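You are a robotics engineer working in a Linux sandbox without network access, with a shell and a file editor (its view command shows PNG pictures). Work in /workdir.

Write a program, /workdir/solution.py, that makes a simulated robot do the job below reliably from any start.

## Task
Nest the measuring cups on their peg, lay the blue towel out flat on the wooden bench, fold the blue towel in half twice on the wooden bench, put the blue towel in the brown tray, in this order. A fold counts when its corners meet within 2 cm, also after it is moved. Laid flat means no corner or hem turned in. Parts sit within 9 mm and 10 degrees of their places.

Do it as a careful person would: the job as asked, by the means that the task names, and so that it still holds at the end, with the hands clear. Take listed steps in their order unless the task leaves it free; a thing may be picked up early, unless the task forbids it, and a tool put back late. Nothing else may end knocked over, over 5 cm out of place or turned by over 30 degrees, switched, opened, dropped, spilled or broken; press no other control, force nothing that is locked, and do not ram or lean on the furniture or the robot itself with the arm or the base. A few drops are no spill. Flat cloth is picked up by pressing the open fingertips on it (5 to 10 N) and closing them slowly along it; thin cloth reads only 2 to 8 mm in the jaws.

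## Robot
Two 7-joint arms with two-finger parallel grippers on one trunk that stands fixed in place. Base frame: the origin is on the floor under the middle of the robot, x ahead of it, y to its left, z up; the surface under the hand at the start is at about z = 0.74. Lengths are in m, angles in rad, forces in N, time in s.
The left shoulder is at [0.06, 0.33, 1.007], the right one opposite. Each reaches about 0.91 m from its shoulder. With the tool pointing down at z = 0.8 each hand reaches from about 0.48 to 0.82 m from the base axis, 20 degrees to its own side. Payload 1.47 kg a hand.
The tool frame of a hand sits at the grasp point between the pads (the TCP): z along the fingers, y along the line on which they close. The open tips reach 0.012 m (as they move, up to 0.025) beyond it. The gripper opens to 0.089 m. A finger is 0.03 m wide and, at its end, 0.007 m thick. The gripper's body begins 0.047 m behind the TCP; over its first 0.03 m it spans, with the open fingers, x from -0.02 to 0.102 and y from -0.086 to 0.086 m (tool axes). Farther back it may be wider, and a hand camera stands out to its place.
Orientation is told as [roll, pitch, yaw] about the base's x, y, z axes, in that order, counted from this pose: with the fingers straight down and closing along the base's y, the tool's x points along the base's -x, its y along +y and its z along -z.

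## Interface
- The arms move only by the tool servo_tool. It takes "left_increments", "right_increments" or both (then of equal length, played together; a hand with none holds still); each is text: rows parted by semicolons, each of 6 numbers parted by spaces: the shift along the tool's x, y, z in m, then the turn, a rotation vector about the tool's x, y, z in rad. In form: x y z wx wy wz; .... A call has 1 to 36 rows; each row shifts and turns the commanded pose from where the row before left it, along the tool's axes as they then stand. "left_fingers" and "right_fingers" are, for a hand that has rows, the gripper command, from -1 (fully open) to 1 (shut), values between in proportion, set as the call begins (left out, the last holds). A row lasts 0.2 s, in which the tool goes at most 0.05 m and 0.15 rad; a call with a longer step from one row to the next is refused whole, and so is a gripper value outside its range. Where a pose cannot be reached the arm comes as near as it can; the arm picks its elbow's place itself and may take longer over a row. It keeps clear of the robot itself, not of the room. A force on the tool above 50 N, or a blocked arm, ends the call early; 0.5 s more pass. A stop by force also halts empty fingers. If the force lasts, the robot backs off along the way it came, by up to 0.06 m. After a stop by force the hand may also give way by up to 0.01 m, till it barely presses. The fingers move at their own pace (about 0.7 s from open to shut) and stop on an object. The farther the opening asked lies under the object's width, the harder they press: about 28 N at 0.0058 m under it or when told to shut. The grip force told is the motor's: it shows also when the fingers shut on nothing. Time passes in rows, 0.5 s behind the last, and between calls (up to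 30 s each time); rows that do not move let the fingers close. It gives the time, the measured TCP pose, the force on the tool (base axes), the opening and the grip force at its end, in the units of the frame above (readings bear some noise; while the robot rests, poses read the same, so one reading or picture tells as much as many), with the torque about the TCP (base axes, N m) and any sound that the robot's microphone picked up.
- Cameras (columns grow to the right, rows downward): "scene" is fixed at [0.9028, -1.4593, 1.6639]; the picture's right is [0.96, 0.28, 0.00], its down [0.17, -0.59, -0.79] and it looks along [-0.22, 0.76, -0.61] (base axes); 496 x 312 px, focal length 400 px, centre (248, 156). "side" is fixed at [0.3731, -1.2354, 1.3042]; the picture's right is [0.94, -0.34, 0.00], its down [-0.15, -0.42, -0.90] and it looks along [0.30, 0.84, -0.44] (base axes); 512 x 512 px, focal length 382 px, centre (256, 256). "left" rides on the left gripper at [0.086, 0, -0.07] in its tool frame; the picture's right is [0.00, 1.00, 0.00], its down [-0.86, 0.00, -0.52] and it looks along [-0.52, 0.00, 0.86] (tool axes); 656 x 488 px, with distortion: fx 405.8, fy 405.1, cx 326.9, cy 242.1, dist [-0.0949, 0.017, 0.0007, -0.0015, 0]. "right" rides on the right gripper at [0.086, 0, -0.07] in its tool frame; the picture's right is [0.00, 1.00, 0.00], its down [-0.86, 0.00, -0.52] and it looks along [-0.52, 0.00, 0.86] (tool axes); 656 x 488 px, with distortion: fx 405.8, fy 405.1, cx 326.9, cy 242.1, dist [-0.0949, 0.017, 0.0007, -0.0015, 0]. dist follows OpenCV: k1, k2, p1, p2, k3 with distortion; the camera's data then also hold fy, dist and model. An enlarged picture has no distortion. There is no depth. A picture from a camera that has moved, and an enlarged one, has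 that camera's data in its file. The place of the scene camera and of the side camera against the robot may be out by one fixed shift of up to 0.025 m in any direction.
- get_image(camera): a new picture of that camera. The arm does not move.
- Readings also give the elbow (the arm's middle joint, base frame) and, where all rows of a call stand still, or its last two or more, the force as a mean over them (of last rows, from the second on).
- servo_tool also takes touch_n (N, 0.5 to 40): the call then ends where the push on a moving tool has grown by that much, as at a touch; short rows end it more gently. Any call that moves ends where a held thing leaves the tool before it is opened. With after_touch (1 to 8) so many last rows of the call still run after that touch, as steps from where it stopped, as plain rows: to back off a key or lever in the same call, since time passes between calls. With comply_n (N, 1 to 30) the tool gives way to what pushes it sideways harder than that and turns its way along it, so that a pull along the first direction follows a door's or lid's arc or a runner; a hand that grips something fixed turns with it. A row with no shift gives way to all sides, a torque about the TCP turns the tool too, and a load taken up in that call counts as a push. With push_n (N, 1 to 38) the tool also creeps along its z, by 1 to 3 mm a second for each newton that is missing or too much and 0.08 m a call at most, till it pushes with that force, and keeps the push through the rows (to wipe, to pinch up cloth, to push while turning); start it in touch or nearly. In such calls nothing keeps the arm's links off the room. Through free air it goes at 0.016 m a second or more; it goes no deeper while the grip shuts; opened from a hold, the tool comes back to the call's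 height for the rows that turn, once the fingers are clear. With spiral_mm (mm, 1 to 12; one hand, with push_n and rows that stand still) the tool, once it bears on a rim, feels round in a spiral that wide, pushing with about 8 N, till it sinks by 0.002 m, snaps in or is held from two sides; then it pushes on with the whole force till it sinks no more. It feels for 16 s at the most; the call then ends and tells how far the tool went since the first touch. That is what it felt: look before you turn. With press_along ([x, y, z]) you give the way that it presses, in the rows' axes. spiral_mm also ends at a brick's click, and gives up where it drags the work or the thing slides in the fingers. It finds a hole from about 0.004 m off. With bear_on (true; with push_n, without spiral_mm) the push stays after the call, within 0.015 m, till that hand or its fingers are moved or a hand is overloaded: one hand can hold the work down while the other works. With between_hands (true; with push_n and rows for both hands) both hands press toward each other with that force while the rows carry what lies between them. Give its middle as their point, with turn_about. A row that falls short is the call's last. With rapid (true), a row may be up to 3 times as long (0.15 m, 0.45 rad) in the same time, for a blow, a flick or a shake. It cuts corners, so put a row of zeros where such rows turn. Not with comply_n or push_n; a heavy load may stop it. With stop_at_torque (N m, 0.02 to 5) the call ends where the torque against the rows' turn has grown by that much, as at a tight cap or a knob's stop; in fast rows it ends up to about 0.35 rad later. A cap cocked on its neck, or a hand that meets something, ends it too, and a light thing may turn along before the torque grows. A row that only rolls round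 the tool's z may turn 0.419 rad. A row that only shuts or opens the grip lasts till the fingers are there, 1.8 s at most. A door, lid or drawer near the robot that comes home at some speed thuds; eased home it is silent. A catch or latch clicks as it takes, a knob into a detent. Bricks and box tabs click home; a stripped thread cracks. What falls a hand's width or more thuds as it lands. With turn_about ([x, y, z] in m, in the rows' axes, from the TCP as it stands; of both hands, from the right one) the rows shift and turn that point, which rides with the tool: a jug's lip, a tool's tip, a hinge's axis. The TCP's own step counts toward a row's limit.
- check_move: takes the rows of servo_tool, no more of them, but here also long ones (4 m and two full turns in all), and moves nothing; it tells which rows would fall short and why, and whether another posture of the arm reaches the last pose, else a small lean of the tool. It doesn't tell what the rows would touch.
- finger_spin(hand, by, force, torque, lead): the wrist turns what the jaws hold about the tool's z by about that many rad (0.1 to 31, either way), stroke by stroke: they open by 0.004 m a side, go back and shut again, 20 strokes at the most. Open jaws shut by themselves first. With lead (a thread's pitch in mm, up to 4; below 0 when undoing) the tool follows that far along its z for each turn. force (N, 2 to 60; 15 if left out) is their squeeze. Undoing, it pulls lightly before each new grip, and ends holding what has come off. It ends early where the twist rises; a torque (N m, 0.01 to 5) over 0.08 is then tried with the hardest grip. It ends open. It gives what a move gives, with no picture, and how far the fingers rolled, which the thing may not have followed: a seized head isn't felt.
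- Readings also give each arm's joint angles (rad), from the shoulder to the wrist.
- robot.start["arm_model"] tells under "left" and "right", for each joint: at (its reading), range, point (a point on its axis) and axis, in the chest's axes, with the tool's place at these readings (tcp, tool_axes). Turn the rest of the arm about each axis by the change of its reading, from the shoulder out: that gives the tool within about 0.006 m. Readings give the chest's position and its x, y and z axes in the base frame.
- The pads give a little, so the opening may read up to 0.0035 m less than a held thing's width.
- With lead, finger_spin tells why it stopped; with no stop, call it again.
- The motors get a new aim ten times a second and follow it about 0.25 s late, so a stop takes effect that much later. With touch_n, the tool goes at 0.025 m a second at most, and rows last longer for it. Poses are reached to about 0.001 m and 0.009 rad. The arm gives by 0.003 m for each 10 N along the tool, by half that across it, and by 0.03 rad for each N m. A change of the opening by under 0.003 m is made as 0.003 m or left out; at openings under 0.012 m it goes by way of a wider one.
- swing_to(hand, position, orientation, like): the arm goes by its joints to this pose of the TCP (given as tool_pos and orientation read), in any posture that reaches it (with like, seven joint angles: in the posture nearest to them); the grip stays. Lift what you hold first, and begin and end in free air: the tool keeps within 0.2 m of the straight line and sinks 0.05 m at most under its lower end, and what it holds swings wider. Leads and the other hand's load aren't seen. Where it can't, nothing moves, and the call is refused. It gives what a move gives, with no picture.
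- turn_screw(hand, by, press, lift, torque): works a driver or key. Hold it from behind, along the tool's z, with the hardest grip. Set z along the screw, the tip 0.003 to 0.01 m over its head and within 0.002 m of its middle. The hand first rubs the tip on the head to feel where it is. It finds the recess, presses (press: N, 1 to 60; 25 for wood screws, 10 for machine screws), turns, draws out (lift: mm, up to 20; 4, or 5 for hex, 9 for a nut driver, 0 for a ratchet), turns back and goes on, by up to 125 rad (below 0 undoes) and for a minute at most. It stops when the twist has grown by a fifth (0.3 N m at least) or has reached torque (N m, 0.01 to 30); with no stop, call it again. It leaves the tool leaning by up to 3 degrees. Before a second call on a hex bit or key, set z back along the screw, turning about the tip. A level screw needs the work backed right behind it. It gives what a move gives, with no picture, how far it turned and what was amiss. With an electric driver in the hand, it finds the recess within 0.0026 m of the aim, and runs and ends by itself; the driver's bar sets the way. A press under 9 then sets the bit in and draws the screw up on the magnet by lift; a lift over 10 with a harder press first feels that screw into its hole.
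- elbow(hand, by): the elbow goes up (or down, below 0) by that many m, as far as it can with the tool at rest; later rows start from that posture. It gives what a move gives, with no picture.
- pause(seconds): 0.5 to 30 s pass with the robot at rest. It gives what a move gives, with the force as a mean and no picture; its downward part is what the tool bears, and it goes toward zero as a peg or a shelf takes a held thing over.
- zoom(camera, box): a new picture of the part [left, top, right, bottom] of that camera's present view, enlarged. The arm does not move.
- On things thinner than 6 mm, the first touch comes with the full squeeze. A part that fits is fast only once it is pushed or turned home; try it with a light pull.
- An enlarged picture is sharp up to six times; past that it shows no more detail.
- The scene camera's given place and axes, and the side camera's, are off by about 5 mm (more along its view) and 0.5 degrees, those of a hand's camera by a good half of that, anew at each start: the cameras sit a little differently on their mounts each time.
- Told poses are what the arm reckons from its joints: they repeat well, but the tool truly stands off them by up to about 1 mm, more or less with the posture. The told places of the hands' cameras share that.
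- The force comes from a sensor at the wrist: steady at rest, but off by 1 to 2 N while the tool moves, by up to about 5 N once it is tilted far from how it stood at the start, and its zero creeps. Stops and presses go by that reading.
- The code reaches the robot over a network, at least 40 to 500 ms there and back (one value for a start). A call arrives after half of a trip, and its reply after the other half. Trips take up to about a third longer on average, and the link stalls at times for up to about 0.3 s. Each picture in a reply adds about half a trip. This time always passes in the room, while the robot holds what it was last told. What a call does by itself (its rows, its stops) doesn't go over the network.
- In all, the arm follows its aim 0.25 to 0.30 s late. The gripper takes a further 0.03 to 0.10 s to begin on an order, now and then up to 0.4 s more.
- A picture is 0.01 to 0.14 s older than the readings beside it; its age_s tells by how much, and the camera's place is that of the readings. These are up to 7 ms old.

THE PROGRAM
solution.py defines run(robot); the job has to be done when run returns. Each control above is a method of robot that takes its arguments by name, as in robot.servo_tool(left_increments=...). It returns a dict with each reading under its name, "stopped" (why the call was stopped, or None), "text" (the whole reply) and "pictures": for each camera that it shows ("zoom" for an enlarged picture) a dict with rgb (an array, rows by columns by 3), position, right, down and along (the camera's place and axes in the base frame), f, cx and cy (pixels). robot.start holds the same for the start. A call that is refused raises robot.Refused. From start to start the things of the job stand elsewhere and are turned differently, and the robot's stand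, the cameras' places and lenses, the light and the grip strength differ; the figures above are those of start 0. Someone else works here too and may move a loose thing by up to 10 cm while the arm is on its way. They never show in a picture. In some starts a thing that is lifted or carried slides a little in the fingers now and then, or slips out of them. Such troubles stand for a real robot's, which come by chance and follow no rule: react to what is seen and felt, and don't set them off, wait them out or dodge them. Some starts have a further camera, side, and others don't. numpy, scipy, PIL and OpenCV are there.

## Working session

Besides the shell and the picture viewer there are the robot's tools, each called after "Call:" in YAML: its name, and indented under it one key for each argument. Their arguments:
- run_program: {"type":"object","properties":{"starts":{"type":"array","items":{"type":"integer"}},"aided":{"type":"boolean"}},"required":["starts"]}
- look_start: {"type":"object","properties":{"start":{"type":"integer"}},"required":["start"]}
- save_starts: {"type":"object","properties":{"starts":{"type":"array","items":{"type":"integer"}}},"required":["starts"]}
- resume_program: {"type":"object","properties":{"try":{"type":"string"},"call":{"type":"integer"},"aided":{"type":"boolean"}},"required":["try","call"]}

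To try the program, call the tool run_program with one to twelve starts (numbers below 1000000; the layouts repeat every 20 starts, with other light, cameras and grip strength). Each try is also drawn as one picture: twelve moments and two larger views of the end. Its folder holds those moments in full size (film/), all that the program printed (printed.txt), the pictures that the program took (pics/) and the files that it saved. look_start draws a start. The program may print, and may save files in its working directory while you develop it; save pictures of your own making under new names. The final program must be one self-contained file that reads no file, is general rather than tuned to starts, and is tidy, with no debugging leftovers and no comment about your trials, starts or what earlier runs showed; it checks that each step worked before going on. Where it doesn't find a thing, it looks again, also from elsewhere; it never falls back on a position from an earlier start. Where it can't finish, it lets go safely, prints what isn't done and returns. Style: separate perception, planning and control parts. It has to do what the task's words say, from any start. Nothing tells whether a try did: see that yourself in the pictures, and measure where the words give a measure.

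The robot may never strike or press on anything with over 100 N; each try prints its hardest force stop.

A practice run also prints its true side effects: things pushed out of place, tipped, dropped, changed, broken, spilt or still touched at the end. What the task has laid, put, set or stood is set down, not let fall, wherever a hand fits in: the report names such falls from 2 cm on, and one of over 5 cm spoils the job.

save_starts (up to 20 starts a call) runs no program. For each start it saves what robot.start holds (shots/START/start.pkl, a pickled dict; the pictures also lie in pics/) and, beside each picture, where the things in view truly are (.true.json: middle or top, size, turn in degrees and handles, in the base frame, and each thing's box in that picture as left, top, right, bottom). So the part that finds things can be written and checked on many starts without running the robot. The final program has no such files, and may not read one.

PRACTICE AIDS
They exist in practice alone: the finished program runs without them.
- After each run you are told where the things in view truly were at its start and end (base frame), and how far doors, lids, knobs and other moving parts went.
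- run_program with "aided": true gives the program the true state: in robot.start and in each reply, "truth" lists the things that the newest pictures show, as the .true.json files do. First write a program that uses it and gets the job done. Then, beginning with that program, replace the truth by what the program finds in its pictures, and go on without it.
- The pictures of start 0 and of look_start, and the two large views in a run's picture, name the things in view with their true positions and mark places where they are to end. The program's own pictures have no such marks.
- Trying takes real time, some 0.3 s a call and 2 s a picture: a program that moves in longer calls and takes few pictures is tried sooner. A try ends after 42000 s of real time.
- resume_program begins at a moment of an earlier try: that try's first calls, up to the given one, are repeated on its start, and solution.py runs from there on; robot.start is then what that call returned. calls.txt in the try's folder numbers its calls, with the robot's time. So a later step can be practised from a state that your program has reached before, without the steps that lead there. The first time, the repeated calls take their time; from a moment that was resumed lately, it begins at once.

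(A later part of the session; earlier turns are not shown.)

View /workdir/tmp/a1.png

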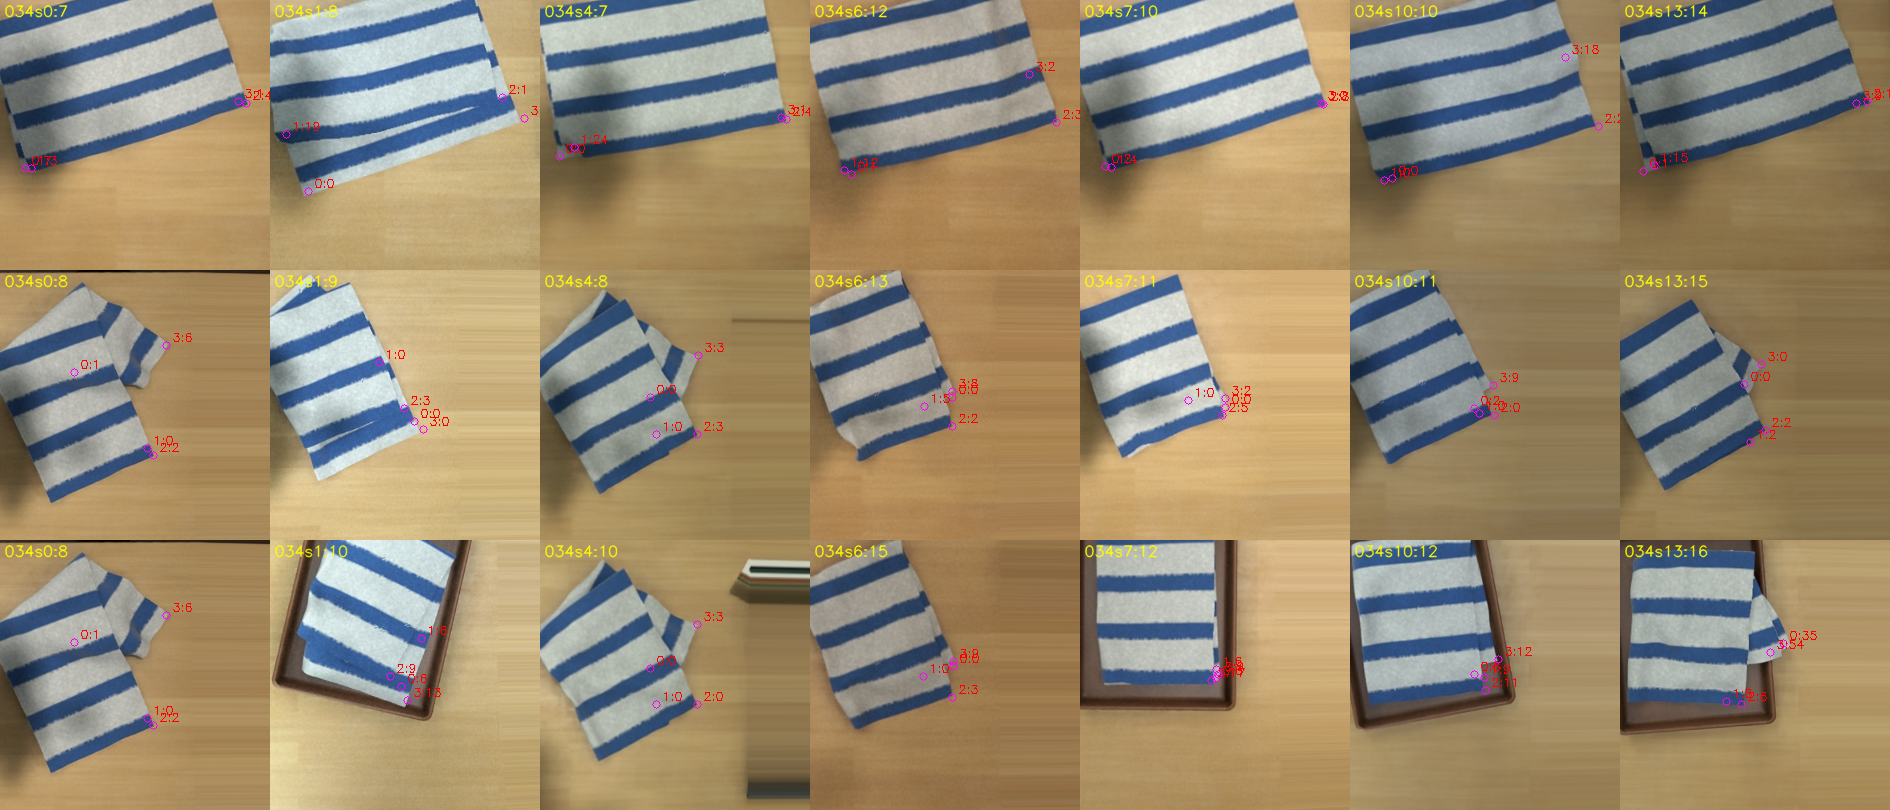

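View /workdir/tmp/a.png

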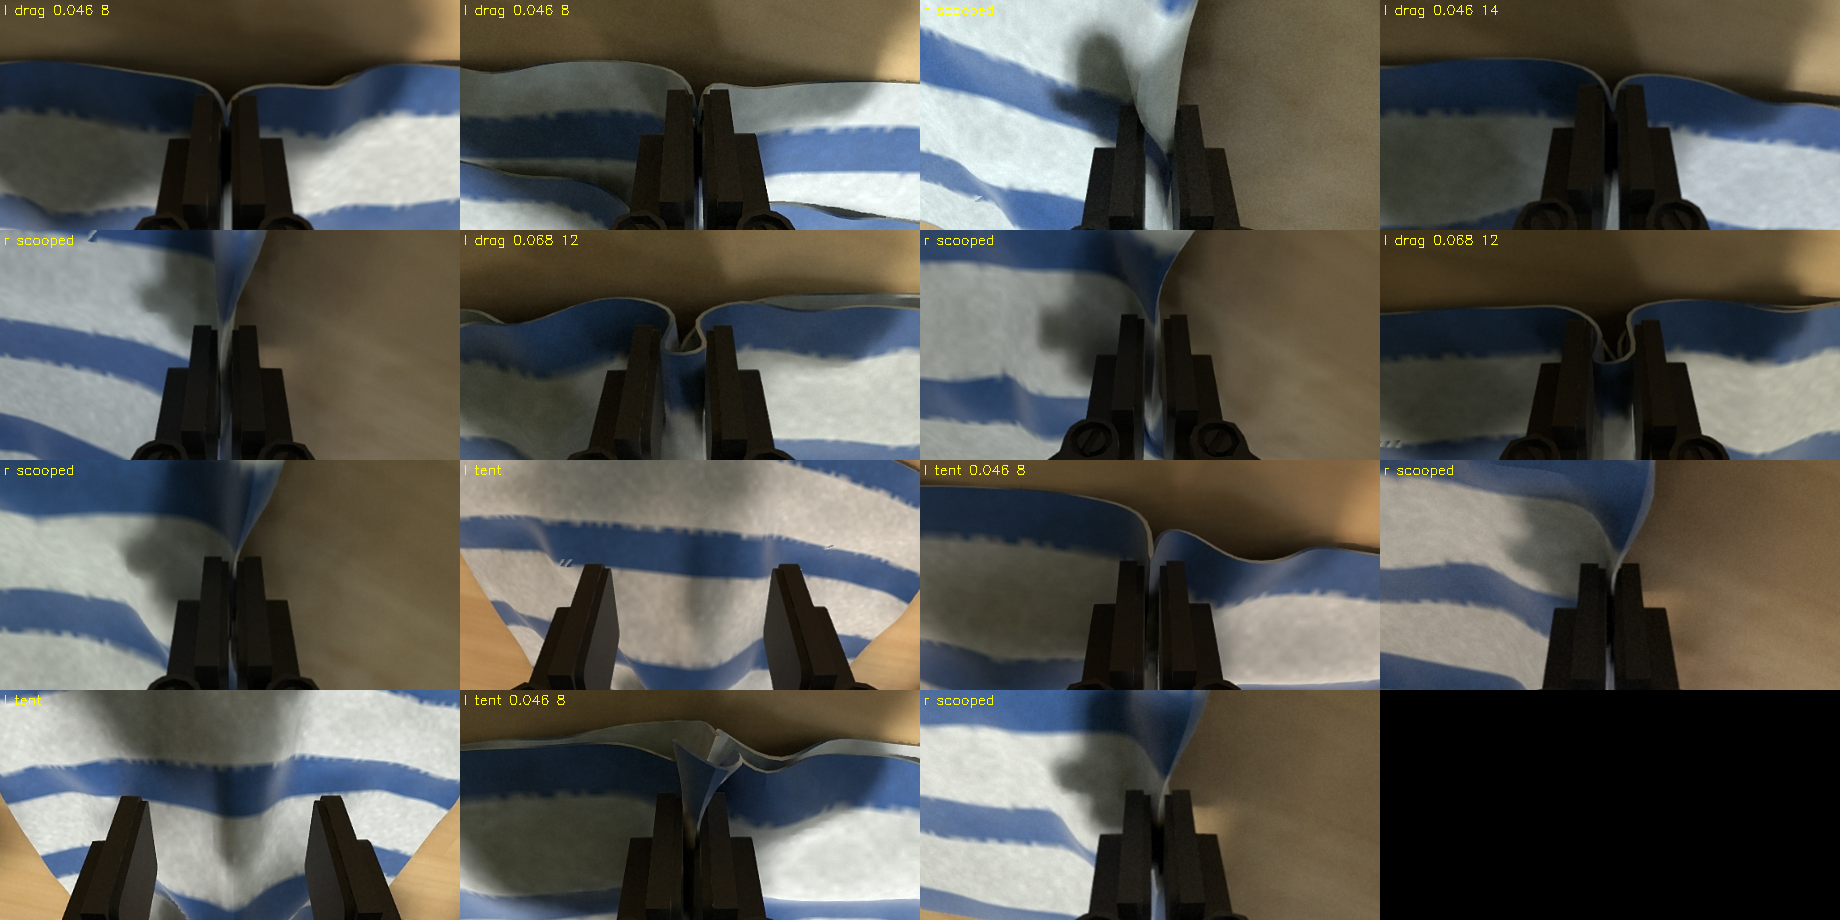

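```bash
cd /workdir && for s in 7 6 10 0; do echo == $s; sed -n '/ACTION fold1/,/ERR tray/p' runs/034_start$s/log.txt | grep "TOWEL\|ACTION\|SHOT\|^LOOK" | head -12 | sed -E 's/^LOOK ([0-9]+).* \[\[/L\1 [[/' | cut -c1-200; done; echo; sed -n '/ACTION fold2/,/ERR fold2/p' runs/034_start7/log.txt | cut -c1-330
```

```text
== 7
ACTION fold1
   TOWEL open 0.09 top 0.992 [[0.74, -0.223, 0.769], [0.751, -0.211, 0.771], [0.659, 0.102, 0.769], [0.627, 0.088, 0.768]] {}
   TOWEL open 0.5 top 0.774 [[0.647, -0.252, 0.743], [0.649, -0.244, 0.745], [0.556, 0.07, 0.749], [0.554, 0.068, 0.741]] {}
L10 [[0.647, -0.252, 0.743], [0.649, -0.244, 0.745], [0.556, 0.07, 0.749], [0.554, 0.068, 0.741]]
ACTION fold2 tent 0.046 8 0.08 0.015
  SHOT 1 tent [[0.617, -0.256, 0.742], [0.621, -0.248, 0.744], [0.531, 0.058, 0.749], [0.53, 0.056, 0.741]] 0.835
  SHOT 2 tent 0.046 8 [[0.619, -0.229, 0.742], [0.622, -0.22, 0.745], [0.548, 0.034, 0.749], [0.544, 0.036, 0.741]] 0.784
   TOWEL open 0.08 top 0.943 [[0.483, 0.114, 0.774], [0.477, 0.105, 0.787], [0.483, 0.134, 0.795], [0.469, 0.108, 0.772]] {}
   TOWEL open 0.23 top 0.785 [[0.529, 0.025, 0.741], [0.517, -0.031, 0.741], [0.541, 0.018, 0.746], [0.517, 0.024, 0.743]] {}
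L11 [[0.528, 0.026, 0.741], [0.517, -0.03, 0.741], [0.539, 0.021, 0.746], [0.515, 0.025, 0.743]]
ACTION carry [ 0.491 -0.164] [ 0.321 -0.947]
  SHOT 3 scooped [[0.529, 0.032, 0.741], [0.516, -0.026, 0.741], [0.54, 0.028, 0.747], [0.517, 0.032, 0.742]] 0.78
== 6
ACTION fold1
   TOWEL open 0.09 top 0.99 [[0.744, -0.178, 0.762], [0.768, -0.175, 0.775], [0.674, 0.134, 0.756], [0.642, 0.099, 0.786]] {}
   TOWEL open 0.48 top 0.774 [[0.659, -0.204, 0.742], [0.653, -0.214, 0.753], [0.582, 0.1, 0.744], [0.511, 0.059, 0.743]] {}
L12 [[0.659, -0.204, 0.742], [0.653, -0.214, 0.753], [0.583, 0.1, 0.744], [0.512, 0.059, 0.743]]
ACTION fold2 tent 0.046 8 0.08 0.015
  SHOT 1 tent [[0.63, -0.219, 0.741], [0.621, -0.229, 0.753], [0.57, 0.093, 0.743], [0.502, 0.057, 0.742]] 0.835
  SHOT 2 tent 0.046 8 [[0.632, -0.205, 0.741], [0.624, -0.209, 0.754], [0.588, 0.068, 0.744], [0.507, 0.054, 0.742]] 0.781
   TOWEL open 0.11 top 0.939 [[0.461, 0.157, 0.765], [0.461, 0.132, 0.777], [0.472, 0.174, 0.789], [0.432, 0.18, 0.773]] {}
   TOWEL open 0.26 top 0.781 [[0.498, 0.074, 0.741], [0.511, 0.032, 0.745], [0.542, 0.071, 0.742], [0.49, 0.073, 0.749]] {}
L13 [[0.498, 0.074, 0.741], [0.511, 0.032, 0.746], [0.542, 0.073, 0.743], [0.49, 0.074, 0.749]]
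ACTION carry [ 0.484 -0.113] [ 0.346 -0.938]
  SHOT 3 scooped [[0.494, 0.087, 0.741], [0.509, 0.042, 0.741], [0.54, 0.084, 0.744], [0.486, 0.086, 0.75]] 0.778
== 10
ACTION fold1
   TOWEL open 0.1 top 0.99 [[0.727, -0.187, 0.764], [0.75, -0.191, 0.772], [0.641, 0.116, 0.749], [0.648, 0.089, 0.777]] {}
   TOWEL open 0.49 top 0.772 [[0.647, -0.206, 0.741], [0.651, -0.217, 0.741], [0.57, 0.1, 0.743], [0.466, 0.05, 0.758]] {}
L10 [[0.647, -0.206, 0.741], [0.651, -0.217, 0.741], [0.57, 0.1, 0.743], [0.468, 0.051, 0.759]]
ACTION fold2 drag 0.046 14 0.042 0.095
  SHOT 1 drag 0.046 14 [[0.542, -0.223, 0.741], [0.538, -0.232, 0.741], [0.483, 0.05, 0.744], [0.381, 0.001, 0.751]] 0.778
   TOWEL open 0.09 top 0.934 [[0.458, 0.121, 0.782], [0.468, 0.112, 0.776], [0.467, 0.138, 0.769], [0.42, 0.123, 0.752]] {}
   TOWEL open 0.28 top 0.772 [[0.505, 0.017, 0.743], [0.512, 0.025, 0.741], [0.515, 0.048, 0.741], [0.471, 0.046, 0.75]] {}
L11 [[0.505, 0.018, 0.743], [0.512, 0.025, 0.741], [0.515, 0.048, 0.741], [0.471, 0.046, 0.75]]
ACTION carry [ 0.48  -0.154] [ 0.41  -0.912]
  SHOT 2 scooped [[0.504, 0.018, 0.743], [0.512, 0.025, 0.741], [0.515, 0.044, 0.741], [0.47, 0.046, 0.752]] 0.79
   TOWEL open 0.27 top 0.789 [[0.513, -0.372, 0.749], [0.518, -0.357, 0.75], [0.536, -0.355, 0.752], [0.491, -0.336, 0.753]] {}
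== 0
ACTION fold1
   TOWEL open 0.1 top 0.992 [[0.729, -0.266, 0.766], [0.743, -0.25, 0.776], [0.645, 0.064, 0.769], [0.645, 0.05, 0.77]] {}
   TOWEL open 0.5 top 0.773 [[0.638, -0.294, 0.748], [0.638, -0.285, 0.744], [0.542, 0.033, 0.744], [0.54, 0.022, 0.742]] {}
L7 [[0.638, -0.294, 0.748], [0.638, -0.285, 0.744], [0.543, 0.033, 0.745], [0.54, 0.022, 0.742]]
ACTION fold2 drag 0.046 8 0.03 0.07
  SHOT 1 drag 0.046 8 [[0.569, -0.296, 0.748], [0.569, -0.287, 0.744], [0.486, -0.008, 0.745], [0.483, -0.014, 0.743]] 0.775
   TOWEL open 0.15 top 0.932 [[0.401, -0.087, 0.748], [0.485, 0.078, 0.768], [0.494, 0.105, 0.77], [0.419, 0.039, 0.748]] {}
   TOWEL open 0.32 top 0.787 [[0.415, -0.102, 0.742], [0.527, 0.006, 0.741], [0.538, 0.013, 0.743], [0.374, 0.033, 0.746]] {}
L8 [[0.415, -0.102, 0.742], [0.527, 0.006, 0.741], [0.538, 0.014, 0.743], [0.374, 0.034, 0.747]]
ACTION hem -0.96 best -0.96 ['(0.50 -0.02) #1@35', '(0.56 -0.14) #1@146'] faces [-1, -1] lean [np.float64(0.0), np.float64(0.0)] took 0.7
   TOWEL open 0.08 top 1.278 [[0.419, -0.199, 0.837], [0.367, -0.27, 1.116], [0.385, -0.074, 1.228], [0.414, -0.107, 0.868]] {}
L9 [[0.343, -0.183, 0.742], [0.626, -0.251, 0.751], [0.756, -0.077, 0.741], [0.357, -0.095, 0.741]]

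ACTION fold2 tent 0.046 8 0.08 0.015
  GATHER before white 3 blue 9 z [2. 4. 8. 0.]
#218 t=473.0 w=4 servo[18] left_fin=-0.04 right_fi=-0.04 l [ 0.573 -0.097  0.873] [-0.   -0.   -2.84] F[-0.1 -0.2  1. ] op0.0459/0 q[ 0.9  0.8 -0.3  1.2  0.2  1.2  0.9] | r [ 0.403 -0.148  0.874] [ 0.    0.   -2.85] F[-0.2  0.2  0.5] op0.0462/0 q[-0.2 -0.2  0.7  2.5  0.2  0.8  0.1]  
#219 t=474.6 w=2 servo[5]  r [ 0.404 -0.149  0.772] [ 0.    0.   -2.84] F[ 0.  -0.2  0.6] op0.0462/0 q[-0.2  0.2  0.7  2.5 -0.2  0.5  0.4]  
#220 t=476.1 w=4 servo[4] push_n=8 right_fi=-0.04 r [ 0.405 -0.148  0.765] [ 0.    0.   -2.84] F[-2.9 -0.7 11. ] op0.0466/2 q[-0.2  0.2  0.6  2.5 -0.3  0.5  0.4]  
#221 t=479.2 w=12 servo[4] push_n=8 right_fi=1.0 r [ 0.405 -0.148  0.767] [-0.    0.01 -2.84] F[ 0.3 -0.4  7.4] op0.0041/28 q[-0.2  0.2  0.7  2.5 -0.3  0.5  0.4]  
#222 t=481.0 w=7 servo[5]  r [ 0.421 -0.143  0.844] [-0.   -0.   -2.85] F[-0.2  0.4  0.4] op0.0041/28 q[-0.2 -0.   0.7  2.4  0.   0.7  0.2]  
#223 get_image left
  SHOT 1 tent [[0.617, -0.256, 0.742], [0.621, -0.248, 0.744], [0.531, 0.058, 0.749], [0.53, 0.056, 0.741]] 0.835
#224 t=482.8 w=7 servo[5]  l [ 0.572 -0.097  0.772] [ 0.   -0.   -2.84] F[-0.4 -0.9  1.1] op0.0459/0 q[ 0.9  0.9 -0.3  1.2  0.3  1.   0.9]  
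#225 t=484.2 w=6 servo[4] push_n=8 left_fin=-0.04 l [ 0.572 -0.098  0.765] [ 0.    0.   -2.84] F[-2.3  0.7  5.9] op0.0462/1 q[ 0.9  0.9 -0.3  1.2  0.3  1.   0.9]  
#226 t=487.1 w=18 servo[4] push_n=8 left_fin=1.0 l [ 0.572 -0.1    0.766] [ 0.    0.   -2.85] F[-1.3 -1.   8.1] op0.0044/28 q[ 0.9  0.9 -0.3  1.2  0.3  1.   0.9]  
#227 t=488.7 w=13 servo[5]  r [ 0.407 -0.148  0.77 ] [ 0.    0.01 -2.85] F[ 1.5 -1.  13.8] op0.0041/28 q[-0.2  0.2  0.6  2.5 -0.3  0.5  0.4]  
#228 t=489.6 w=6 servo[1]  l [ 0.57  -0.098  0.778] [-0.   -0.   -2.85] F[-2.7 -1.   0.6] op0.0044/28 q[ 0.9  0.9 -0.3  1.2  0.3  1.   0.9] | r [ 0.404 -0.149  0.784] [-0.    0.   -2.84] F[2.3 0.8 0.8] op0.0041/28 q[-0.2  0.1  0.7  2.5 -0.2  0.5  0.3]  
  PINCH {'left': 0.0044, 'right': 0.0041}
#229 get_image left
  SHOT 2 tent 0.046 8 [[0.619, -0.229, 0.742], [0.622, -0.22, 0.745], [0.548, 0.034, 0.749], [0.544, 0.036, 0.741]] 0.784
  GATHER after white 61 blue 71 z [1. 4. 8. 0.]
#230 t=491.5 w=11 servo[5]  l [ 0.57  -0.098  0.894] [-0.    0.   -2.85] F[-2.8 -1.1  0.2] op0.0044/28 q[ 0.9  0.8 -0.3  1.1  0.2  1.2  0.9] | r [ 0.405 -0.149  0.893] [-0.    0.   -2.85] F[2.2 0.8 0.7] op0.0041/28 q[-0.2 -0.2  0.7  2.4  0.2  0.9  0. ]  
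#231 t=494.1 w=16 servo[10]  l [0.459 0.095 0.94 ] [-0.34  0.   -2.7 ] F[-1.8 -0.8  0.1] op0.0044/28 q[ 1.   0.3 -0.4  1.8 -0.1  1.4  1. ] | r [0.301 0.023 0.94 ] [-0.35  0.   -2.7 ] F[1.6 0.7 0.6] op0.0041/28 q[ 0.  -0.3  0.7  2.4  0.6  0.9 -0. ]  
#232 t=495.7 w=10 pause[] seconds=1.0 l [0.458 0.095 0.941] [-0.34  0.   -2.7 ] F[-1.5 -0.6  0.2] op0.0044/28 q[ 1.   0.3 -0.4  1.8 -0.1  1.4  1. ] | r [0.301 0.022 0.94 ] [-0.35  0.   -2.7 ] F[1.  0.  0.7] op0.0041/28 q[ 0.  -0.3  0.7  2.4  0.6  0.9 -0. ]  
#233 get_image scene
   TOWEL open 0.08 top 0.943 [[0.483, 0.114, 0.774], [0.477, 0.105, 0.787], [0.483, 0.134, 0.795], [0.469, 0.108, 0.772]] {}
#234 t=500.1 w=26 servo[17]  l [ 0.554 -0.116  0.78 ] [-0.21  0.06 -2.71] F[-0.7  0.   1.4] op0.0044/28 q[ 0.9  1.1 -0.3  0.8  0.1  1.4  1.2] | r [ 0.4   -0.191  0.779] [-0.35 -0.   -2.71] F[-0.1  0.   1. ] op0.0041/28 q[-0.2  0.1  0.4  2.6  0.5  0.6 -0.6]  
#235 get_image scene
   TOWEL open 0.23 top 0.785 [[0.529, 0.025, 0.741], [0.517, -0.031, 0.741], [0.541, 0.018, 0.746], [0.517, 0.024, 0.743]] {}
#236 t=501.5 w=6 servo[1] left_fin=0.1 right_fi=0.1 l [ 0.554 -0.116  0.78 ] [-0.21  0.06 -2.71] F[-0.3  0.1  1. ] op0.0403/0 q[ 0.9  1.1 -0.3  0.8  0.1  1.4  1.2] | r [ 0.4   -0.191  0.779] [-0.35 -0.   -2.71] F[-0.3  0.   0.8] op0.0400/0 q[-0.2  0.1  0.4  2.6  0.5  0.6 -0.6]  
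#237 t=502.6 w=3 servo[3]  l [ 0.561 -0.13   0.786] [-0.21  0.06 -2.71] F[0.  0.3 1. ] op0.0403/0 q[ 0.8  1.3 -0.3  0.4  0.2  1.6  1.2] | r [ 0.409 -0.212  0.785] [-0.35 -0.   -2.71] F[-0.3  0.2  0.8] op0.0400/0 q[-0.2  0.1  0.4  2.5  0.5  0.7 -0.7]  
#238 t=503.4 w=1 servo[1] left_fin=0.1 right_fi=0.1 l [ 0.56  -0.13   0.786] [-0.21  0.06 -2.71] F[-0.3  0.4  1. ] op0.0403/0 q[ 0.8  1.3 -0.3  0.4  0.2  1.6  1.2] | r [ 0.409 -0.212  0.785] [-0.35 -0.   -2.71] F[-0.4  0.   0.8] op0.0400/0 q[-0.2  0.1  0.4  2.5  0.5  0.7 -0.7]  
#239 t=504.6 w=1 servo[3]  l [ 0.559 -0.129  0.824] [-0.21  0.06 -2.71] F[-0.3  0.3  0.7] op0.0403/0 q[ 0.8  1.3 -0.3  0.4  0.1  1.6  1.2] | r [ 0.41  -0.212  0.862] [-0.35  0.   -2.71] F[-0.6  0.   0.9] op0.0400/0 q[-0.2 -0.1  0.4  2.5  0.5  0.9 -0.6]  
#240 t=505.5 w=1 servo[2]  l [ 0.557 -0.127  0.841] [-0.21  0.06 -2.71] F[-0.2  0.1  1.1] op0.0403/0 q[ 0.8  1.3 -0.3  0.4  0.1  1.7  1.2] | r [ 0.409 -0.213  0.881] [-0.35 -0.   -2.71] F[-0.3  0.7  0.7] op0.0400/0 q[-0.2 -0.2  0.4  2.5  0.5  1.  -0.6]  
#241 t=510.2 w=3 servo[18] left_fin=-1.0 l [0.36  0.401 1.08 ] [ 0.    0.   -3.14] F[-0.2 -0.3  0.8] op0.0888/0 q[ 0.7 -0.8 -0.6  2.2 -0.4  1.6  0.2]  
#242 t=513.2 w=2 servo[12] right_fi=-1.0 r [ 0.449 -0.145  1.093] [ 0.    0.37 -1.57] F[-0.3  0.   0.6] op0.0888/0 q[-0.1 -0.3  0.3  2.   0.4  1.3 -1.5]  
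#243 get_image right
LOOK 11 call 243 t=513 held [] area 0.257 open 0.26  [[0.528, 0.026, 0.741], [0.517, -0.03, 0.741], [0.539, 0.021, 0.746], [0.515, 0.025, 0.743]]
  QUAD sides [0.22  0.172 0.226 0.178] gaps [8. 4. 3. 8.] len [223 223 221 221 222 223 223 222 228 228] wid [175 177 177 179 175 172 174 174 173 174]
ERR fold2 pairs [11. 56.  0.] [-24.   4.  -3.] max4 57 flat4 57 top 0.767 [[3, 15, 0], [-8, -40, 0], [14, 10, 5], [-10, 14, 2]]
```

```bash
cd /workdir && grep -H "left the tool\|out of reach\|not reached\|REFUSED\|blocked" runs/034_start*/log.txt | sed -E 's/runs.034_start//; s/.log.txt//; s/ l \[/ l [/' | sed -E 's/^([0-9]+:#[0-9]+ t=[0-9.]+) w=[0-9]+ (servo\[[0-9]+\]).*op([0-9.]+).*op([0-9.]+).*\] (.*)/\1 \2 \3 \4 \5/' | cut -c1-170; for a in 0:16 2:9 2:13 13:2 13:5; do s=${a%:*}; n=${a#*:}; echo "== $a"; sed -n "/^LOOK $n /,/^LOOK $((n+1)) /p" runs/034_start$s/log.txt | grep '^#' | sed -E 's/ F\[[^]]*\]//g' | cut -c1-250; done | head -70
```

```text
0:#134 t=258.6 servo[4] 0.0027 0.0000 stopped in row 4 (right hand): the held thing left the tool; the commanded pose is now the measured one 
10:#92 t=194.0 w=2 servo[7]  l [0.435 0.356 0.852] [0.01 0.   1.51] F[-0.4 -0.1 -0.1] op0.0112/0 q[ 0.1 -0.1 -0.1  2.5 -0.   0.7 -1.7] stopped in row 5 (left hand): the h
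15:#130 t=248.9 servo[15] 0.0026 0.0003 stopped in row 13 (right hand): the held thing left the tool; the commanded pose is now the measured one 
5:#20 t=29.3 w=1 servo[8]  l [0.439 0.465 0.831] [ 0.   -0.    1.57] F[0.  0.3 0.5] op0.0116/0 q[ 1.3 -0.9 -1.5  2.4 -1.1  1.2 -1.2] stopped in row 5 (left hand): the hel
5:#51 t=81.5 w=3 servo[9]  l [0.501 0.361 0.884] [0.01 0.   1.48] F[-0.1  0.4  0. ] op0.0113/0 q[-1.   0.   0.9  2.3 -0.   0.9 -1.7] stopped in row 9 (left hand): the hel
5:#85 t=132.8 w=2 servo[13]  l [0.684 0.257 0.803] [ 0.04 -0.04  2.81] F[0.2 0.2 0.5] op0.0119/0 q[-0.3  0.9  0.6  1.4 -0.5  1.1  0. ] stopped in row 7 (left hand): the h
5:#319 t=672.6 servo[25] 0.0000 0.0020 stopped in row 13 (left hand): the held thing left the tool; the commanded pose is now the measured one 
5:#369 t=801.0 servo[7] 0.0009 0.0023 stopped in row 7 (left hand): the held thing left the tool; the commanded pose is now the measured one 
7:#136 t=276.9 servo[4] 0.0000 0.0030 stopped in row 4 (left hand): the held thing left the tool; the commanded pose is now the measured one 
8:#186 t=386.4 servo[4] 0.0000 0.0029 stopped in row 4 (left hand): the held thing left the tool; the commanded pose is now the measured one 
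8:#187 t=387.1 servo[2] 0.0000 0.0029 stopped in row 1 (left hand): the held thing left the tool; the commanded pose is now the measured one 
8:#332 t=760.5 servo[1] 0.0025 0.0000 stopped in row 1 (right hand): the held thing left the tool; the commanded pose is now the measured one 
9:#166 t=342.0 servo[1] 0.0000 0.0024 stopped in row 1 (left hand): the held thing left the tool; the commanded pose is now the measured one 
9:#289 t=673.8 servo[1] 0.0028 0.0000 stopped in row 1 (right hand): the held thing left the tool; the commanded pose is now the measured one 
== 0:16
#306 t=670.7 w=3 servo[12] right_fi=-0.04 left_fin=-0.04 l [ 0.635 -0.058  0.875] [ 0.    0.   -2.84] op0.0456/0 q[ 0.5  0.9  0.1  0.9 -0.1  1.3  0.9] | r [ 0.37  -0.118  0.875] [-0.    0.01 -2.95] op0.0460/0 q[-0.  -0.2  0.6  2.5  0.2  0.8  0.3]  
#307 t=673.2 w=4 servo[5]  l [ 0.635 -0.06   0.772] [ 0.    0.   -2.84] op0.0456/0 q[ 0.5  1.   0.1  1.  -0.1  1.1  1. ] | r [ 0.371 -0.118  0.773] [ 0.   -0.   -2.96] op0.0460/0 q[-0.1  0.1  0.6  2.6 -0.2  0.5  0.5]  
#308 t=674.6 w=4 servo[4] push_n=8 left_fin=-0.04 right_fi=-0.04 l [ 0.636 -0.06   0.765] [ 0.    0.   -2.83] op0.0460/1 q[ 0.5  1.1  0.1  1.  -0.1  1.1  1. ] | r [ 0.372 -0.118  0.765] [-0.   -0.   -2.96] op0.0464/2 q[-0.   0.2  0.6  2.6 -0.2  0.4  
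#309 t=680.9 w=26 servo[4] push_n=8 left_fin=1.0 right_fi=1.0 l [ 0.636 -0.06   0.766] [ 0.    0.01 -2.84] op0.0024/6 q[ 0.5  1.1  0.1  1.  -0.1  1.1  1. ] | r [ 0.372 -0.117  0.767] [-0.    0.   -2.95] op0.0027/11 q[-0.   0.2  0.6  2.6 -0.2  0.4  0.
#310 t=681.7 w=3 servo[1]  l [ 0.635 -0.06   0.771] [-0.    0.   -2.84] op0.0024/5 q[ 0.5  1.   0.1  1.  -0.1  1.1  1. ] | r [ 0.371 -0.119  0.775] [ 0.   -0.   -2.96] op0.0027/11 q[-0.1  0.1  0.6  2.6 -0.1  0.5  0.5]  
#311 t=686.0 w=20 servo[14]  l [ 0.544 -0.015  1.285] [ 0.32 -0.23 -1.61] op0.0024/6 q[ 0.6  0.4 -0.   0.7  0.   1.6  2.2] | r [ 0.545 -0.283  1.286] [ 0.15  0.01 -1.57] op0.0027/11 q[-0.   0.2  0.2  0.8 -0.1  2.  -1.4]  
#312 t=687.4 w=6 servo[8] touch_n=3 l [ 0.543 -0.008  1.286] [ 0.32 -0.23 -1.61] op0.0024/5 q[ 0.6  0.4 -0.   0.8  0.   1.6  2.2] | r [ 0.545 -0.29   1.285] [ 0.15  0.01 -1.57] op0.0027/11 q[-0.   0.2  0.2  0.8 -0.1  1.9 -1.5] stopped in row 4 (left 
#313 get_image scene
#314 t=692.6 w=20 servo[24]  l [ 0.705 -0.072  1.259] [ 0.78 -0.17 -1.92] op0.0024/5 q[ 0.6  0.8 -0.   0.4 -0.   1.2  1.9] | r [ 0.644 -0.343  1.265] [ 0.32  0.11 -1.87] op0.0027/12 q[-0.1  0.4  0.1  0.8 -0.   1.7 -1.3]  
#315 t=713.3 w=87 servo[11] touch_n=4 l [ 0.704 -0.071  0.771] [ 0.78 -0.17 -1.92] op0.0024/5 q[ 0.6  1.  -0.1  1.6  0.  -0.2  1.9] | r [ 0.642 -0.345  0.774] [ 0.32  0.11 -1.87] op0.0027/11 q[-0.1  0.5  0.1  2.1 -0.1  0.2 -1.2] stopped in row 11 (le
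#316 t=714.5 w=5 servo[1] left_fin=0.21 right_fi=0.21 l [ 0.704 -0.07   0.773] [ 0.78 -0.16 -1.92] op0.0356/0 q[ 0.6  1.  -0.1  1.6  0.  -0.2  1.9] | r [ 0.643 -0.346  0.775] [ 0.32  0.11 -1.87] op0.0348/0 q[-0.1  0.5  0.1  2.1 -0.1  0.2 -1.2]  
#317 t=716.5 w=4 servo[3]  l [ 0.705 -0.07   0.899] [ 0.78 -0.16 -1.92] op0.0356/0 q[ 0.6  0.7 -0.1  1.6  0.1  0.   1.8] | r [ 0.644 -0.346  0.898] [ 0.31  0.1  -1.87] op0.0348/0 q[-0.1  0.3  0.1  2.  -0.   0.5 -1.3]  
#318 t=721.5 w=4 servo[18] right_fi=-1.0 left_fin=-1.0 l [0.359 0.398 1.081] [ 0.   -0.   -3.14] op0.0888/0 q[ 0.1 -0.6 -0.2  2.2 -0.1  1.5 -0.1] | r [ 0.528 -0.203  1.222] [ 0.    0.37 -1.57] op0.0888/0 q[-0.1  0.1  0.2  1.3  0.4  1.8 -1.4]  
#319 get_image right
== 2:9
#211 t=444.3 w=4 servo[12] right_fi=-0.04 left_fin=-0.04 l [0.643 0.002 0.878] [ 0.    0.   -2.99] op0.0460/0 q[ 0.4  0.8  0.3  1.2 -0.2  1.2  0.8] | r [ 0.379 -0.043  0.875] [-0.    0.   -2.98] op0.0460/0 q[ 0.1 -0.   0.6  2.3  0.   0.8  0.6]  
#212 t=446.7 w=3 servo[5]  l [0.643 0.001 0.772] [ 0.    0.   -2.99] op0.0460/0 q[ 0.4  0.9  0.2  1.2 -0.2  1.   0.8] | r [ 0.378 -0.043  0.773] [-0.    0.   -2.98] op0.0460/0 q[ 0.2  0.3  0.5  2.4 -0.3  0.5  0.8]  
#213 t=448.1 w=4 servo[4] push_n=8 left_fin=-0.04 right_fi=-0.04 l [0.644 0.001 0.765] [-0.    0.   -2.99] op0.0460/0 q[ 0.4  1.   0.2  1.2 -0.2  1.   0.8] | r [ 0.379 -0.042  0.765] [-0.    0.   -2.98] op0.0467/1 q[ 0.2  0.3  0.5  2.4 -0.3  0.5  0.8
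#214 t=454.3 w=27 servo[4] push_n=8 left_fin=1.0 right_fi=1.0 l [ 0.645 -0.001  0.766] [ 0.01  0.01 -2.98] op0.0023/6 q[ 0.4  0.9  0.2  1.2 -0.2  1.   0.8] | r [ 0.381 -0.042  0.766] [ 0.    0.   -2.98] op0.0028/5 q[ 0.2  0.3  0.5  2.4 -0.3  0.5  0.8
#215 t=455.1 w=3 servo[1]  l [0.643 0.001 0.771] [ 0.    0.   -2.98] op0.0023/5 q[ 0.4  0.9  0.2  1.2 -0.2  1.   0.8] | r [ 0.379 -0.043  0.774] [ 0.   -0.   -2.98] op0.0028/6 q[ 0.2  0.3  0.5  2.4 -0.3  0.5  0.8]  
#216 t=458.6 w=16 servo[14]  l [0.542 0.045 1.287] [ 0.3  -0.17 -1.6 ] op0.0023/6 q[ 0.5  0.3  0.1  0.8 -0.   1.7  2.1] | r [ 0.547 -0.221  1.285] [ 0.14  0.03 -1.56] op0.0028/5 q[ 0.1  0.3  0.3  0.7 -0.1  2.  -1.3]  
#217 t=459.9 w=5 servo[8] touch_n=3 l [0.542 0.053 1.286] [ 0.3  -0.18 -1.6 ] op0.0023/6 q[ 0.5  0.3  0.   0.9 -0.   1.7  2.1] | r [ 0.547 -0.229  1.285] [ 0.14  0.03 -1.57] op0.0028/5 q[ 0.   0.3  0.3  0.7 -0.1  2.  -1.3] stopped in row 4 (right han
#218 get_image scene
#219 t=466.6 w=29 servo[25]  l [ 0.772 -0.02   1.252] [ 0.89 -0.13 -1.9 ] op0.0023/5 q[ 0.5  0.9  0.   0.4 -0.1  1.   1.8] | r [ 0.713 -0.298  1.256] [ 0.48  0.16 -1.81] op0.0028/5 q[-0.1  0.4  0.2  0.8 -0.1  1.4 -1.2]  
#220 t=487.4 w=106 servo[11] touch_n=4 l [ 0.771 -0.021  0.765] [ 0.9  -0.14 -1.9 ] op0.0023/5 q[ 0.5  1.1 -0.   1.4  0.1 -0.3  1.7] | r [ 0.714 -0.297  0.77 ] [ 0.48  0.16 -1.81] op0.0028/5 q[-0.   0.7  0.   1.9 -0.2  0.1 -1.1] stopped in row 11 (le
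#221 t=488.6 w=11 servo[1] left_fin=0.21 right_fi=0.21 l [ 0.771 -0.021  0.768] [ 0.89 -0.14 -1.9 ] op0.0361/0 q[ 0.5  1.1 -0.   1.4  0.1 -0.3  1.7] | r [ 0.714 -0.296  0.772] [ 0.48  0.16 -1.81] op0.0352/0 q[-0.   0.7  0.1  1.9 -0.2  0.1 -1.1]  
#222 t=490.6 w=9 servo[3]  l [ 0.771 -0.02   0.896] [ 0.89 -0.14 -1.9 ] op0.0340/0 q[ 0.5  0.8 -0.1  1.5  0.1 -0.1  1.7] | r [ 0.713 -0.296  0.897] [ 0.48  0.16 -1.81] op0.0347/0 q[-0.1  0.4  0.2  1.9 -0.2  0.3 -1.1]  
#223 t=495.6 w=4 servo[18] right_fi=-1.0 left_fin=-1.0 l [0.361 0.399 1.081] [-0.   -0.    3.14] op0.0888/0 q[-0.1 -0.6 -0.1  2.2 -0.   1.5 -0.2] | r [ 0.525 -0.141  1.223] [ 0.    0.37 -1.57] op0.0888/0 q[-0.1  0.1  0.4  1.2  0.3  1.7 -1.3]  
#224 get_image right
#225 t=498.5 w=3 servo[6] right_fi=-1.0 left_fin=-1.0 l [0.36 0.4  1.08] [-0.    0.   -3.14] op0.0888/0 q[-0.1 -0.6 -0.1  2.2 -0.   1.5 -0.2] | r [ 0.682 -0.271  1.196] [ 0.2   0.4  -1.53] op0.0888/0 q[-0.2  0.6  0.3  0.7  0.2  1.7 -1.5]  
#226 get_image right
== 2:13
#274 t=633.5 w=5 servo[30] right_fi=-0.04 left_fin=-0.04 l [0.573 0.003 0.875] [ 0.   -0.    1.32] op0.0460/0 q[ 0.3  0.6  0.3  1.5 -0.2  1.1 -1.1] | r [ 0.503 -0.213  0.873] [0.   0.   1.25] op0.0465/0 q[-0.   0.1  0.3  2.2 -0.   0.8  2.2]  
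#275 t=635.9 w=5 servo[5]  l [0.573 0.002 0.773] [0.   0.   1.31] op0.0460/0 q[ 0.4  0.7  0.3  1.6 -0.2  0.8 -1.1] | r [ 0.504 -0.214  0.772] [0.   0.   1.25] op0.0465/0 q[-0.   0.3  0.3  2.3 -0.2  0.6  2.3]  
#276 t=637.3 w=6 servo[4] push_n=8 left_fin=-0.04 right_fi=-0.04 l [0.573 0.002 0.766] [-0.    0.    1.31] op0.0465/2 q[ 0.4  0.7  0.3  1.6 -0.2  0.8 -1.1] | r [ 0.505 -0.214  0.764] [ 0.   -0.    1.25] op0.0467/1 q[-0.   0.3  0.3  2.3 -0.2  0.5  2.3
#277 t=643.5 w=36 servo[4] push_n=8 left_fin=1.0 right_fi=1.0 l [0.574 0.    0.767] [-0.01  0.    1.31] op0.0023/21 q[ 0.4  0.7  0.3  1.6 -0.2  0.8 -1.1] | r [ 0.506 -0.214  0.766] [-0.01 -0.    1.25] op0.0028/8 q[-0.   0.3  0.3  2.3 -0.2  0.5  2.3] 
#278 t=644.4 w=4 servo[1]  l [0.572 0.003 0.772] [-0.    0.    1.31] op0.0021/20 q[ 0.3  0.7  0.3  1.6 -0.2  0.8 -1.1] | r [ 0.504 -0.214  0.773] [ 0.   -0.    1.25] op0.0028/8 q[-0.   0.3  0.3  2.3 -0.2  0.6  2.3]  
#279 t=647.7 w=14 servo[13]  l [0.544 0.029 1.286] [-0.29  0.18  1.55] op0.0021/21 q[ 0.4  0.4  0.3  0.7 -0.1  1.7 -1. ] | r [ 0.546 -0.203  1.285] [-0.19 -0.05  1.58] op0.0028/9 q[ 0.   0.2  0.3  0.9 -0.1  1.9  1.9]  
#280 t=650.2 w=9 servo[11] touch_n=3 l [0.544 0.068 1.286] [-0.3   0.18  1.54] op0.0021/21 q[ 0.3  0.2  0.3  0.9 -0.1  1.6 -1. ] | r [ 0.546 -0.241  1.285] [-0.19 -0.05  1.58] op0.0028/8 q[-0.   0.2  0.3  0.9 -0.   1.8  1.8] stopped in row 10 (left h
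#281 get_image scene
#282 t=655.2 w=19 servo[25]  l [ 0.785 -0.007  1.247] [-0.91  0.12  1.24] op0.0021/21 q[ 0.4  0.8  0.2  0.5 -0.2  0.9 -1.4] | r [ 0.734 -0.314  1.253] [-0.52 -0.17  1.3 ] op0.0028/8 q[-0.1  0.5  0.2  0.8 -0.1  1.3  1.9]  
#283 t=675.3 w=94 servo[11] touch_n=4 l [ 0.786 -0.007  0.766] [-0.92  0.12  1.24] op0.0021/20 q[ 0.5  1.2 -0.1  1.3 -0.3 -0.3 -1. ] | r [ 0.734 -0.316  0.77 ] [-0.53 -0.18  1.3 ] op0.0028/8 q[-0.   0.7  0.   1.9 -0.2  0.   2. ]  
#284 t=676.5 w=6 servo[1] left_fin=0.21 right_fi=0.21 l [ 0.787 -0.005  0.767] [-0.92  0.12  1.24] op0.0357/0 q[ 0.5  1.2 -0.1  1.3 -0.3 -0.3 -1. ] | r [ 0.733 -0.319  0.77 ] [-0.53 -0.17  1.3 ] op0.0352/0 q[-0.   0.7  0.   1.9 -0.2 -0.   2. ]  
#285 t=678.5 w=5 servo[3]  l [ 0.785 -0.007  0.895] [-0.92  0.12  1.24] op0.0352/0 q[ 0.4  0.9 -0.   1.5 -0.4 -0.1 -1.1] | r [ 0.734 -0.316  0.897] [-0.53 -0.18  1.3 ] op0.0347/0 q[-0.1  0.5  0.1  1.9 -0.2  0.3  2. ]  
#286 t=684.7 w=4 servo[24] right_fi=-1.0 left_fin=-1.0 l [0.36  0.4   1.082] [ 0.    0.   -3.14] op0.0888/0 q[-0.3 -0.6  0.1  2.2  0.   1.5 -0.3] | r [ 0.526 -0.14   1.222] [-0.    0.36 -1.57] op0.0888/0 q[-0.4  0.1  0.7  1.2  0.3  1.7 -1.2]  
#287 get_image right
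#288 t=686.8 w=1 servo[6] right_fi=-1.0 left_fin=-1.0 l [0.36 0.4  1.08] [ 0.    0.   -3.14] op0.0888/0 q[-0.3 -0.6  0.1  2.2  0.   1.5 -0.3] | r [ 0.66  -0.265  1.175] [ 0.31  0.42 -1.5 ] op0.0888/0 q[-0.6  0.3  0.7  1.3  0.2  1.3 -1.6]  
#289 get_image right
== 13:2
#109 t=188.4 w=2 servo[12] right_fi=-0.04 left_fin=-0.04 l [0.574 0.053 0.874] [-0.    0.   -2.19] op0.0464/0 q[ 0.2  0.5  0.3  1.7 -0.2  1.   1.6] | r [ 0.447 -0.157  0.873] [ 0.    0.   -2.11] op0.0456/0 q[ 0.1 -0.   0.3  2.4  0.   0.8 -0.6]  
#110 t=190.1 w=2 servo[5]  l [0.574 0.054 0.772] [ 0.   -0.   -2.19] op0.0464/0 q[ 0.3  0.7  0.3  1.7 -0.2  0.8  1.6] | r [ 0.447 -0.156  0.771] [ 0.   -0.   -2.12] op0.0456/0 q[ 0.1  0.2  0.3  2.4 -0.1  0.5 -0.5]  
#111 t=191.4 w=5 servo[4] push_n=8 left_fin=-0.04 right_fi=-0.04 l [0.575 0.053 0.766] [ 0.  -0.  -2.2] op0.0467/2 q[ 0.3  0.7  0.3  1.7 -0.2  0.8  1.6] | r [ 0.447 -0.156  0.765] [-0.   -0.   -2.11] op0.0464/1 q[ 0.1  0.3  0.3  2.4 -0.2  0.5 -0.5]  
#112 t=197.7 w=32 servo[4] push_n=8 left_fin=1.0 right_fi=1.0 l [0.577 0.052 0.767] [ 0.01  0.   -2.2 ] op0.0044/6 q[ 0.3  0.7  0.3  1.7 -0.2  0.8  1.6] | r [ 0.449 -0.155  0.767] [ 0.   -0.   -2.11] op0.0027/10 q[ 0.1  0.3  0.3  2.4 -0.2  0.5 -0.5] 
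#113 t=198.6 w=5 servo[1]  l [0.574 0.054 0.774] [ 0.   0.  -2.2] op0.0041/6 q[ 0.3  0.6  0.3  1.7 -0.2  0.8  1.6] | r [ 0.446 -0.156  0.774] [-0.   -0.   -2.11] op0.0027/10 q[ 0.1  0.2  0.3  2.4 -0.1  0.5 -0.5]  
#114 t=202.0 w=16 servo[13]  l [0.542 0.028 1.287] [ 0.3  -0.18 -1.6 ] op0.0041/5 q[ 0.4  0.3  0.2  0.8 -0.1  1.7  2.2] | r [ 0.545 -0.226  1.285] [ 0.14  0.04 -1.57] op0.0024/10 q[ 0.1  0.3  0.2  0.7 -0.1  2.  -1.3]  
#115 t=203.3 w=6 servo[9] touch_n=3 l [0.542 0.035 1.286] [ 0.3  -0.19 -1.6 ] op0.0041/5 q[ 0.4  0.3  0.2  0.8 -0.1  1.7  2.2] | r [ 0.545 -0.233  1.286] [ 0.14  0.04 -1.57] op0.0024/10 q[ 0.   0.3  0.2  0.8 -0.1  2.  -1.3] stopped in row 4 (left han
#116 get_image scene
#117 t=209.2 w=30 servo[24]  l [ 0.777 -0.043  1.25 ] [ 0.96 -0.12 -1.96] op0.0036/5 q[ 0.4  0.8  0.2  0.5 -0.2  0.9  1.8] | r [ 0.714 -0.306  1.256] [ 0.47  0.18 -1.87] op0.0024/10 q[-0.   0.4  0.1  0.8 -0.1  1.4 -1.2]  
#118 t=229.6 w=105 servo[11] touch_n=4 l [ 0.776 -0.044  0.766] [ 0.96 -0.12 -1.96] op0.0041/6 q[ 0.5  1.2 -0.1  1.3 -0.2 -0.3  2. ] | r [ 0.713 -0.304  0.773] [ 0.47  0.18 -1.87] op0.0024/10 q[-0.   0.7  0.   1.9 -0.2  0.  -1. ] stopped in row 11 (l
#119 t=230.8 w=7 servo[1] left_fin=0.21 right_fi=0.21 l [ 0.776 -0.043  0.769] [ 0.95 -0.12 -1.96] op0.0352/0 q[ 0.5  1.2 -0.1  1.3 -0.2 -0.3  2. ] | r [ 0.714 -0.305  0.774] [ 0.47  0.18 -1.87] op0.0348/0 q[-0.   0.7  0.   1.9 -0.2  0.1 -1. ]  
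#120 t=232.7 w=5 servo[3]  l [ 0.775 -0.042  0.895] [ 0.95 -0.12 -1.96] op0.0348/0 q[ 0.5  0.9 -0.   1.4 -0.2 -0.1  1.9] | r [ 0.713 -0.306  0.898] [ 0.47  0.18 -1.87] op0.0343/0 q[-0.1  0.4  0.1  1.9 -0.1  0.3 -1.1]  
#121 t=238.0 w=3 servo[18] right_fi=-1.0 left_fin=-1.0 l [0.36 0.4  1.08] [ 0.   -0.   -3.14] op0.0887/0 q[-0.5 -0.6  0.2  2.2  0.1  1.5 -0.4] | r [ 0.527 -0.152  1.223] [-0.    0.37 -1.58] op0.0887/0 q[-0.1  0.1  0.4  1.2  0.3  1.7 -1.3]  
#122 get_image right
#123 t=241.0 w=2 servo[6] right_fi=-1.0 left_fin=-1.0 l [0.359 0.399 1.08 ] [-0.01  0.   -3.14] op0.0887/0 q[-0.5 -0.6  0.2  2.2  0.1  1.5 -0.3] | r [ 0.68  -0.283  1.196] [ 0.21  0.4  -1.53] op0.0887/0 q[-0.2  0.5  0.3  0.8  0.3  1.6 -1.5]  
#124 get_image right
== 13:5
#155 t=325.7 w=3 servo[12] right_fi=-0.04 left_fin=-0.04 l [0.683 0.012 0.875] [ 0.   -0.   -2.21] op0.0461/0 q[ 0.5  1.  -0.   0.8  0.   1.3  1.4] | r [ 0.514 -0.173  0.874] [ 0.   -0.   -2.25] op0.0464/0 q[ 0.1  0.2  0.2  2.1 -0.1  0.8 -0.5]  
#156 t=327.3 w=4 servo[5]  l [0.682 0.013 0.772] [-0.    0.   -2.21] op0.0461/1 q[ 0.5  1.1 -0.   1.   0.   1.1  1.4] | r [ 0.514 -0.173  0.771] [-0.    0.   -2.26] op0.0464/0 q[ 0.1  0.4  0.2  2.2 -0.1  0.6 -0.5]  
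#157 t=328.7 w=8 servo[4] push_n=8 left_fin=-0.04 right_fi=-0.04 l [0.682 0.013 0.768] [ 0.    0.   -2.21] op0.0461/1 q[ 0.5  1.1 -0.   1.   0.   1.1  1.4] | r [ 0.515 -0.173  0.765] [-0.    0.   -2.26] op0.0467/2 q[ 0.1  0.4  0.2  2.2 -0.1  0.6 -0.5
```

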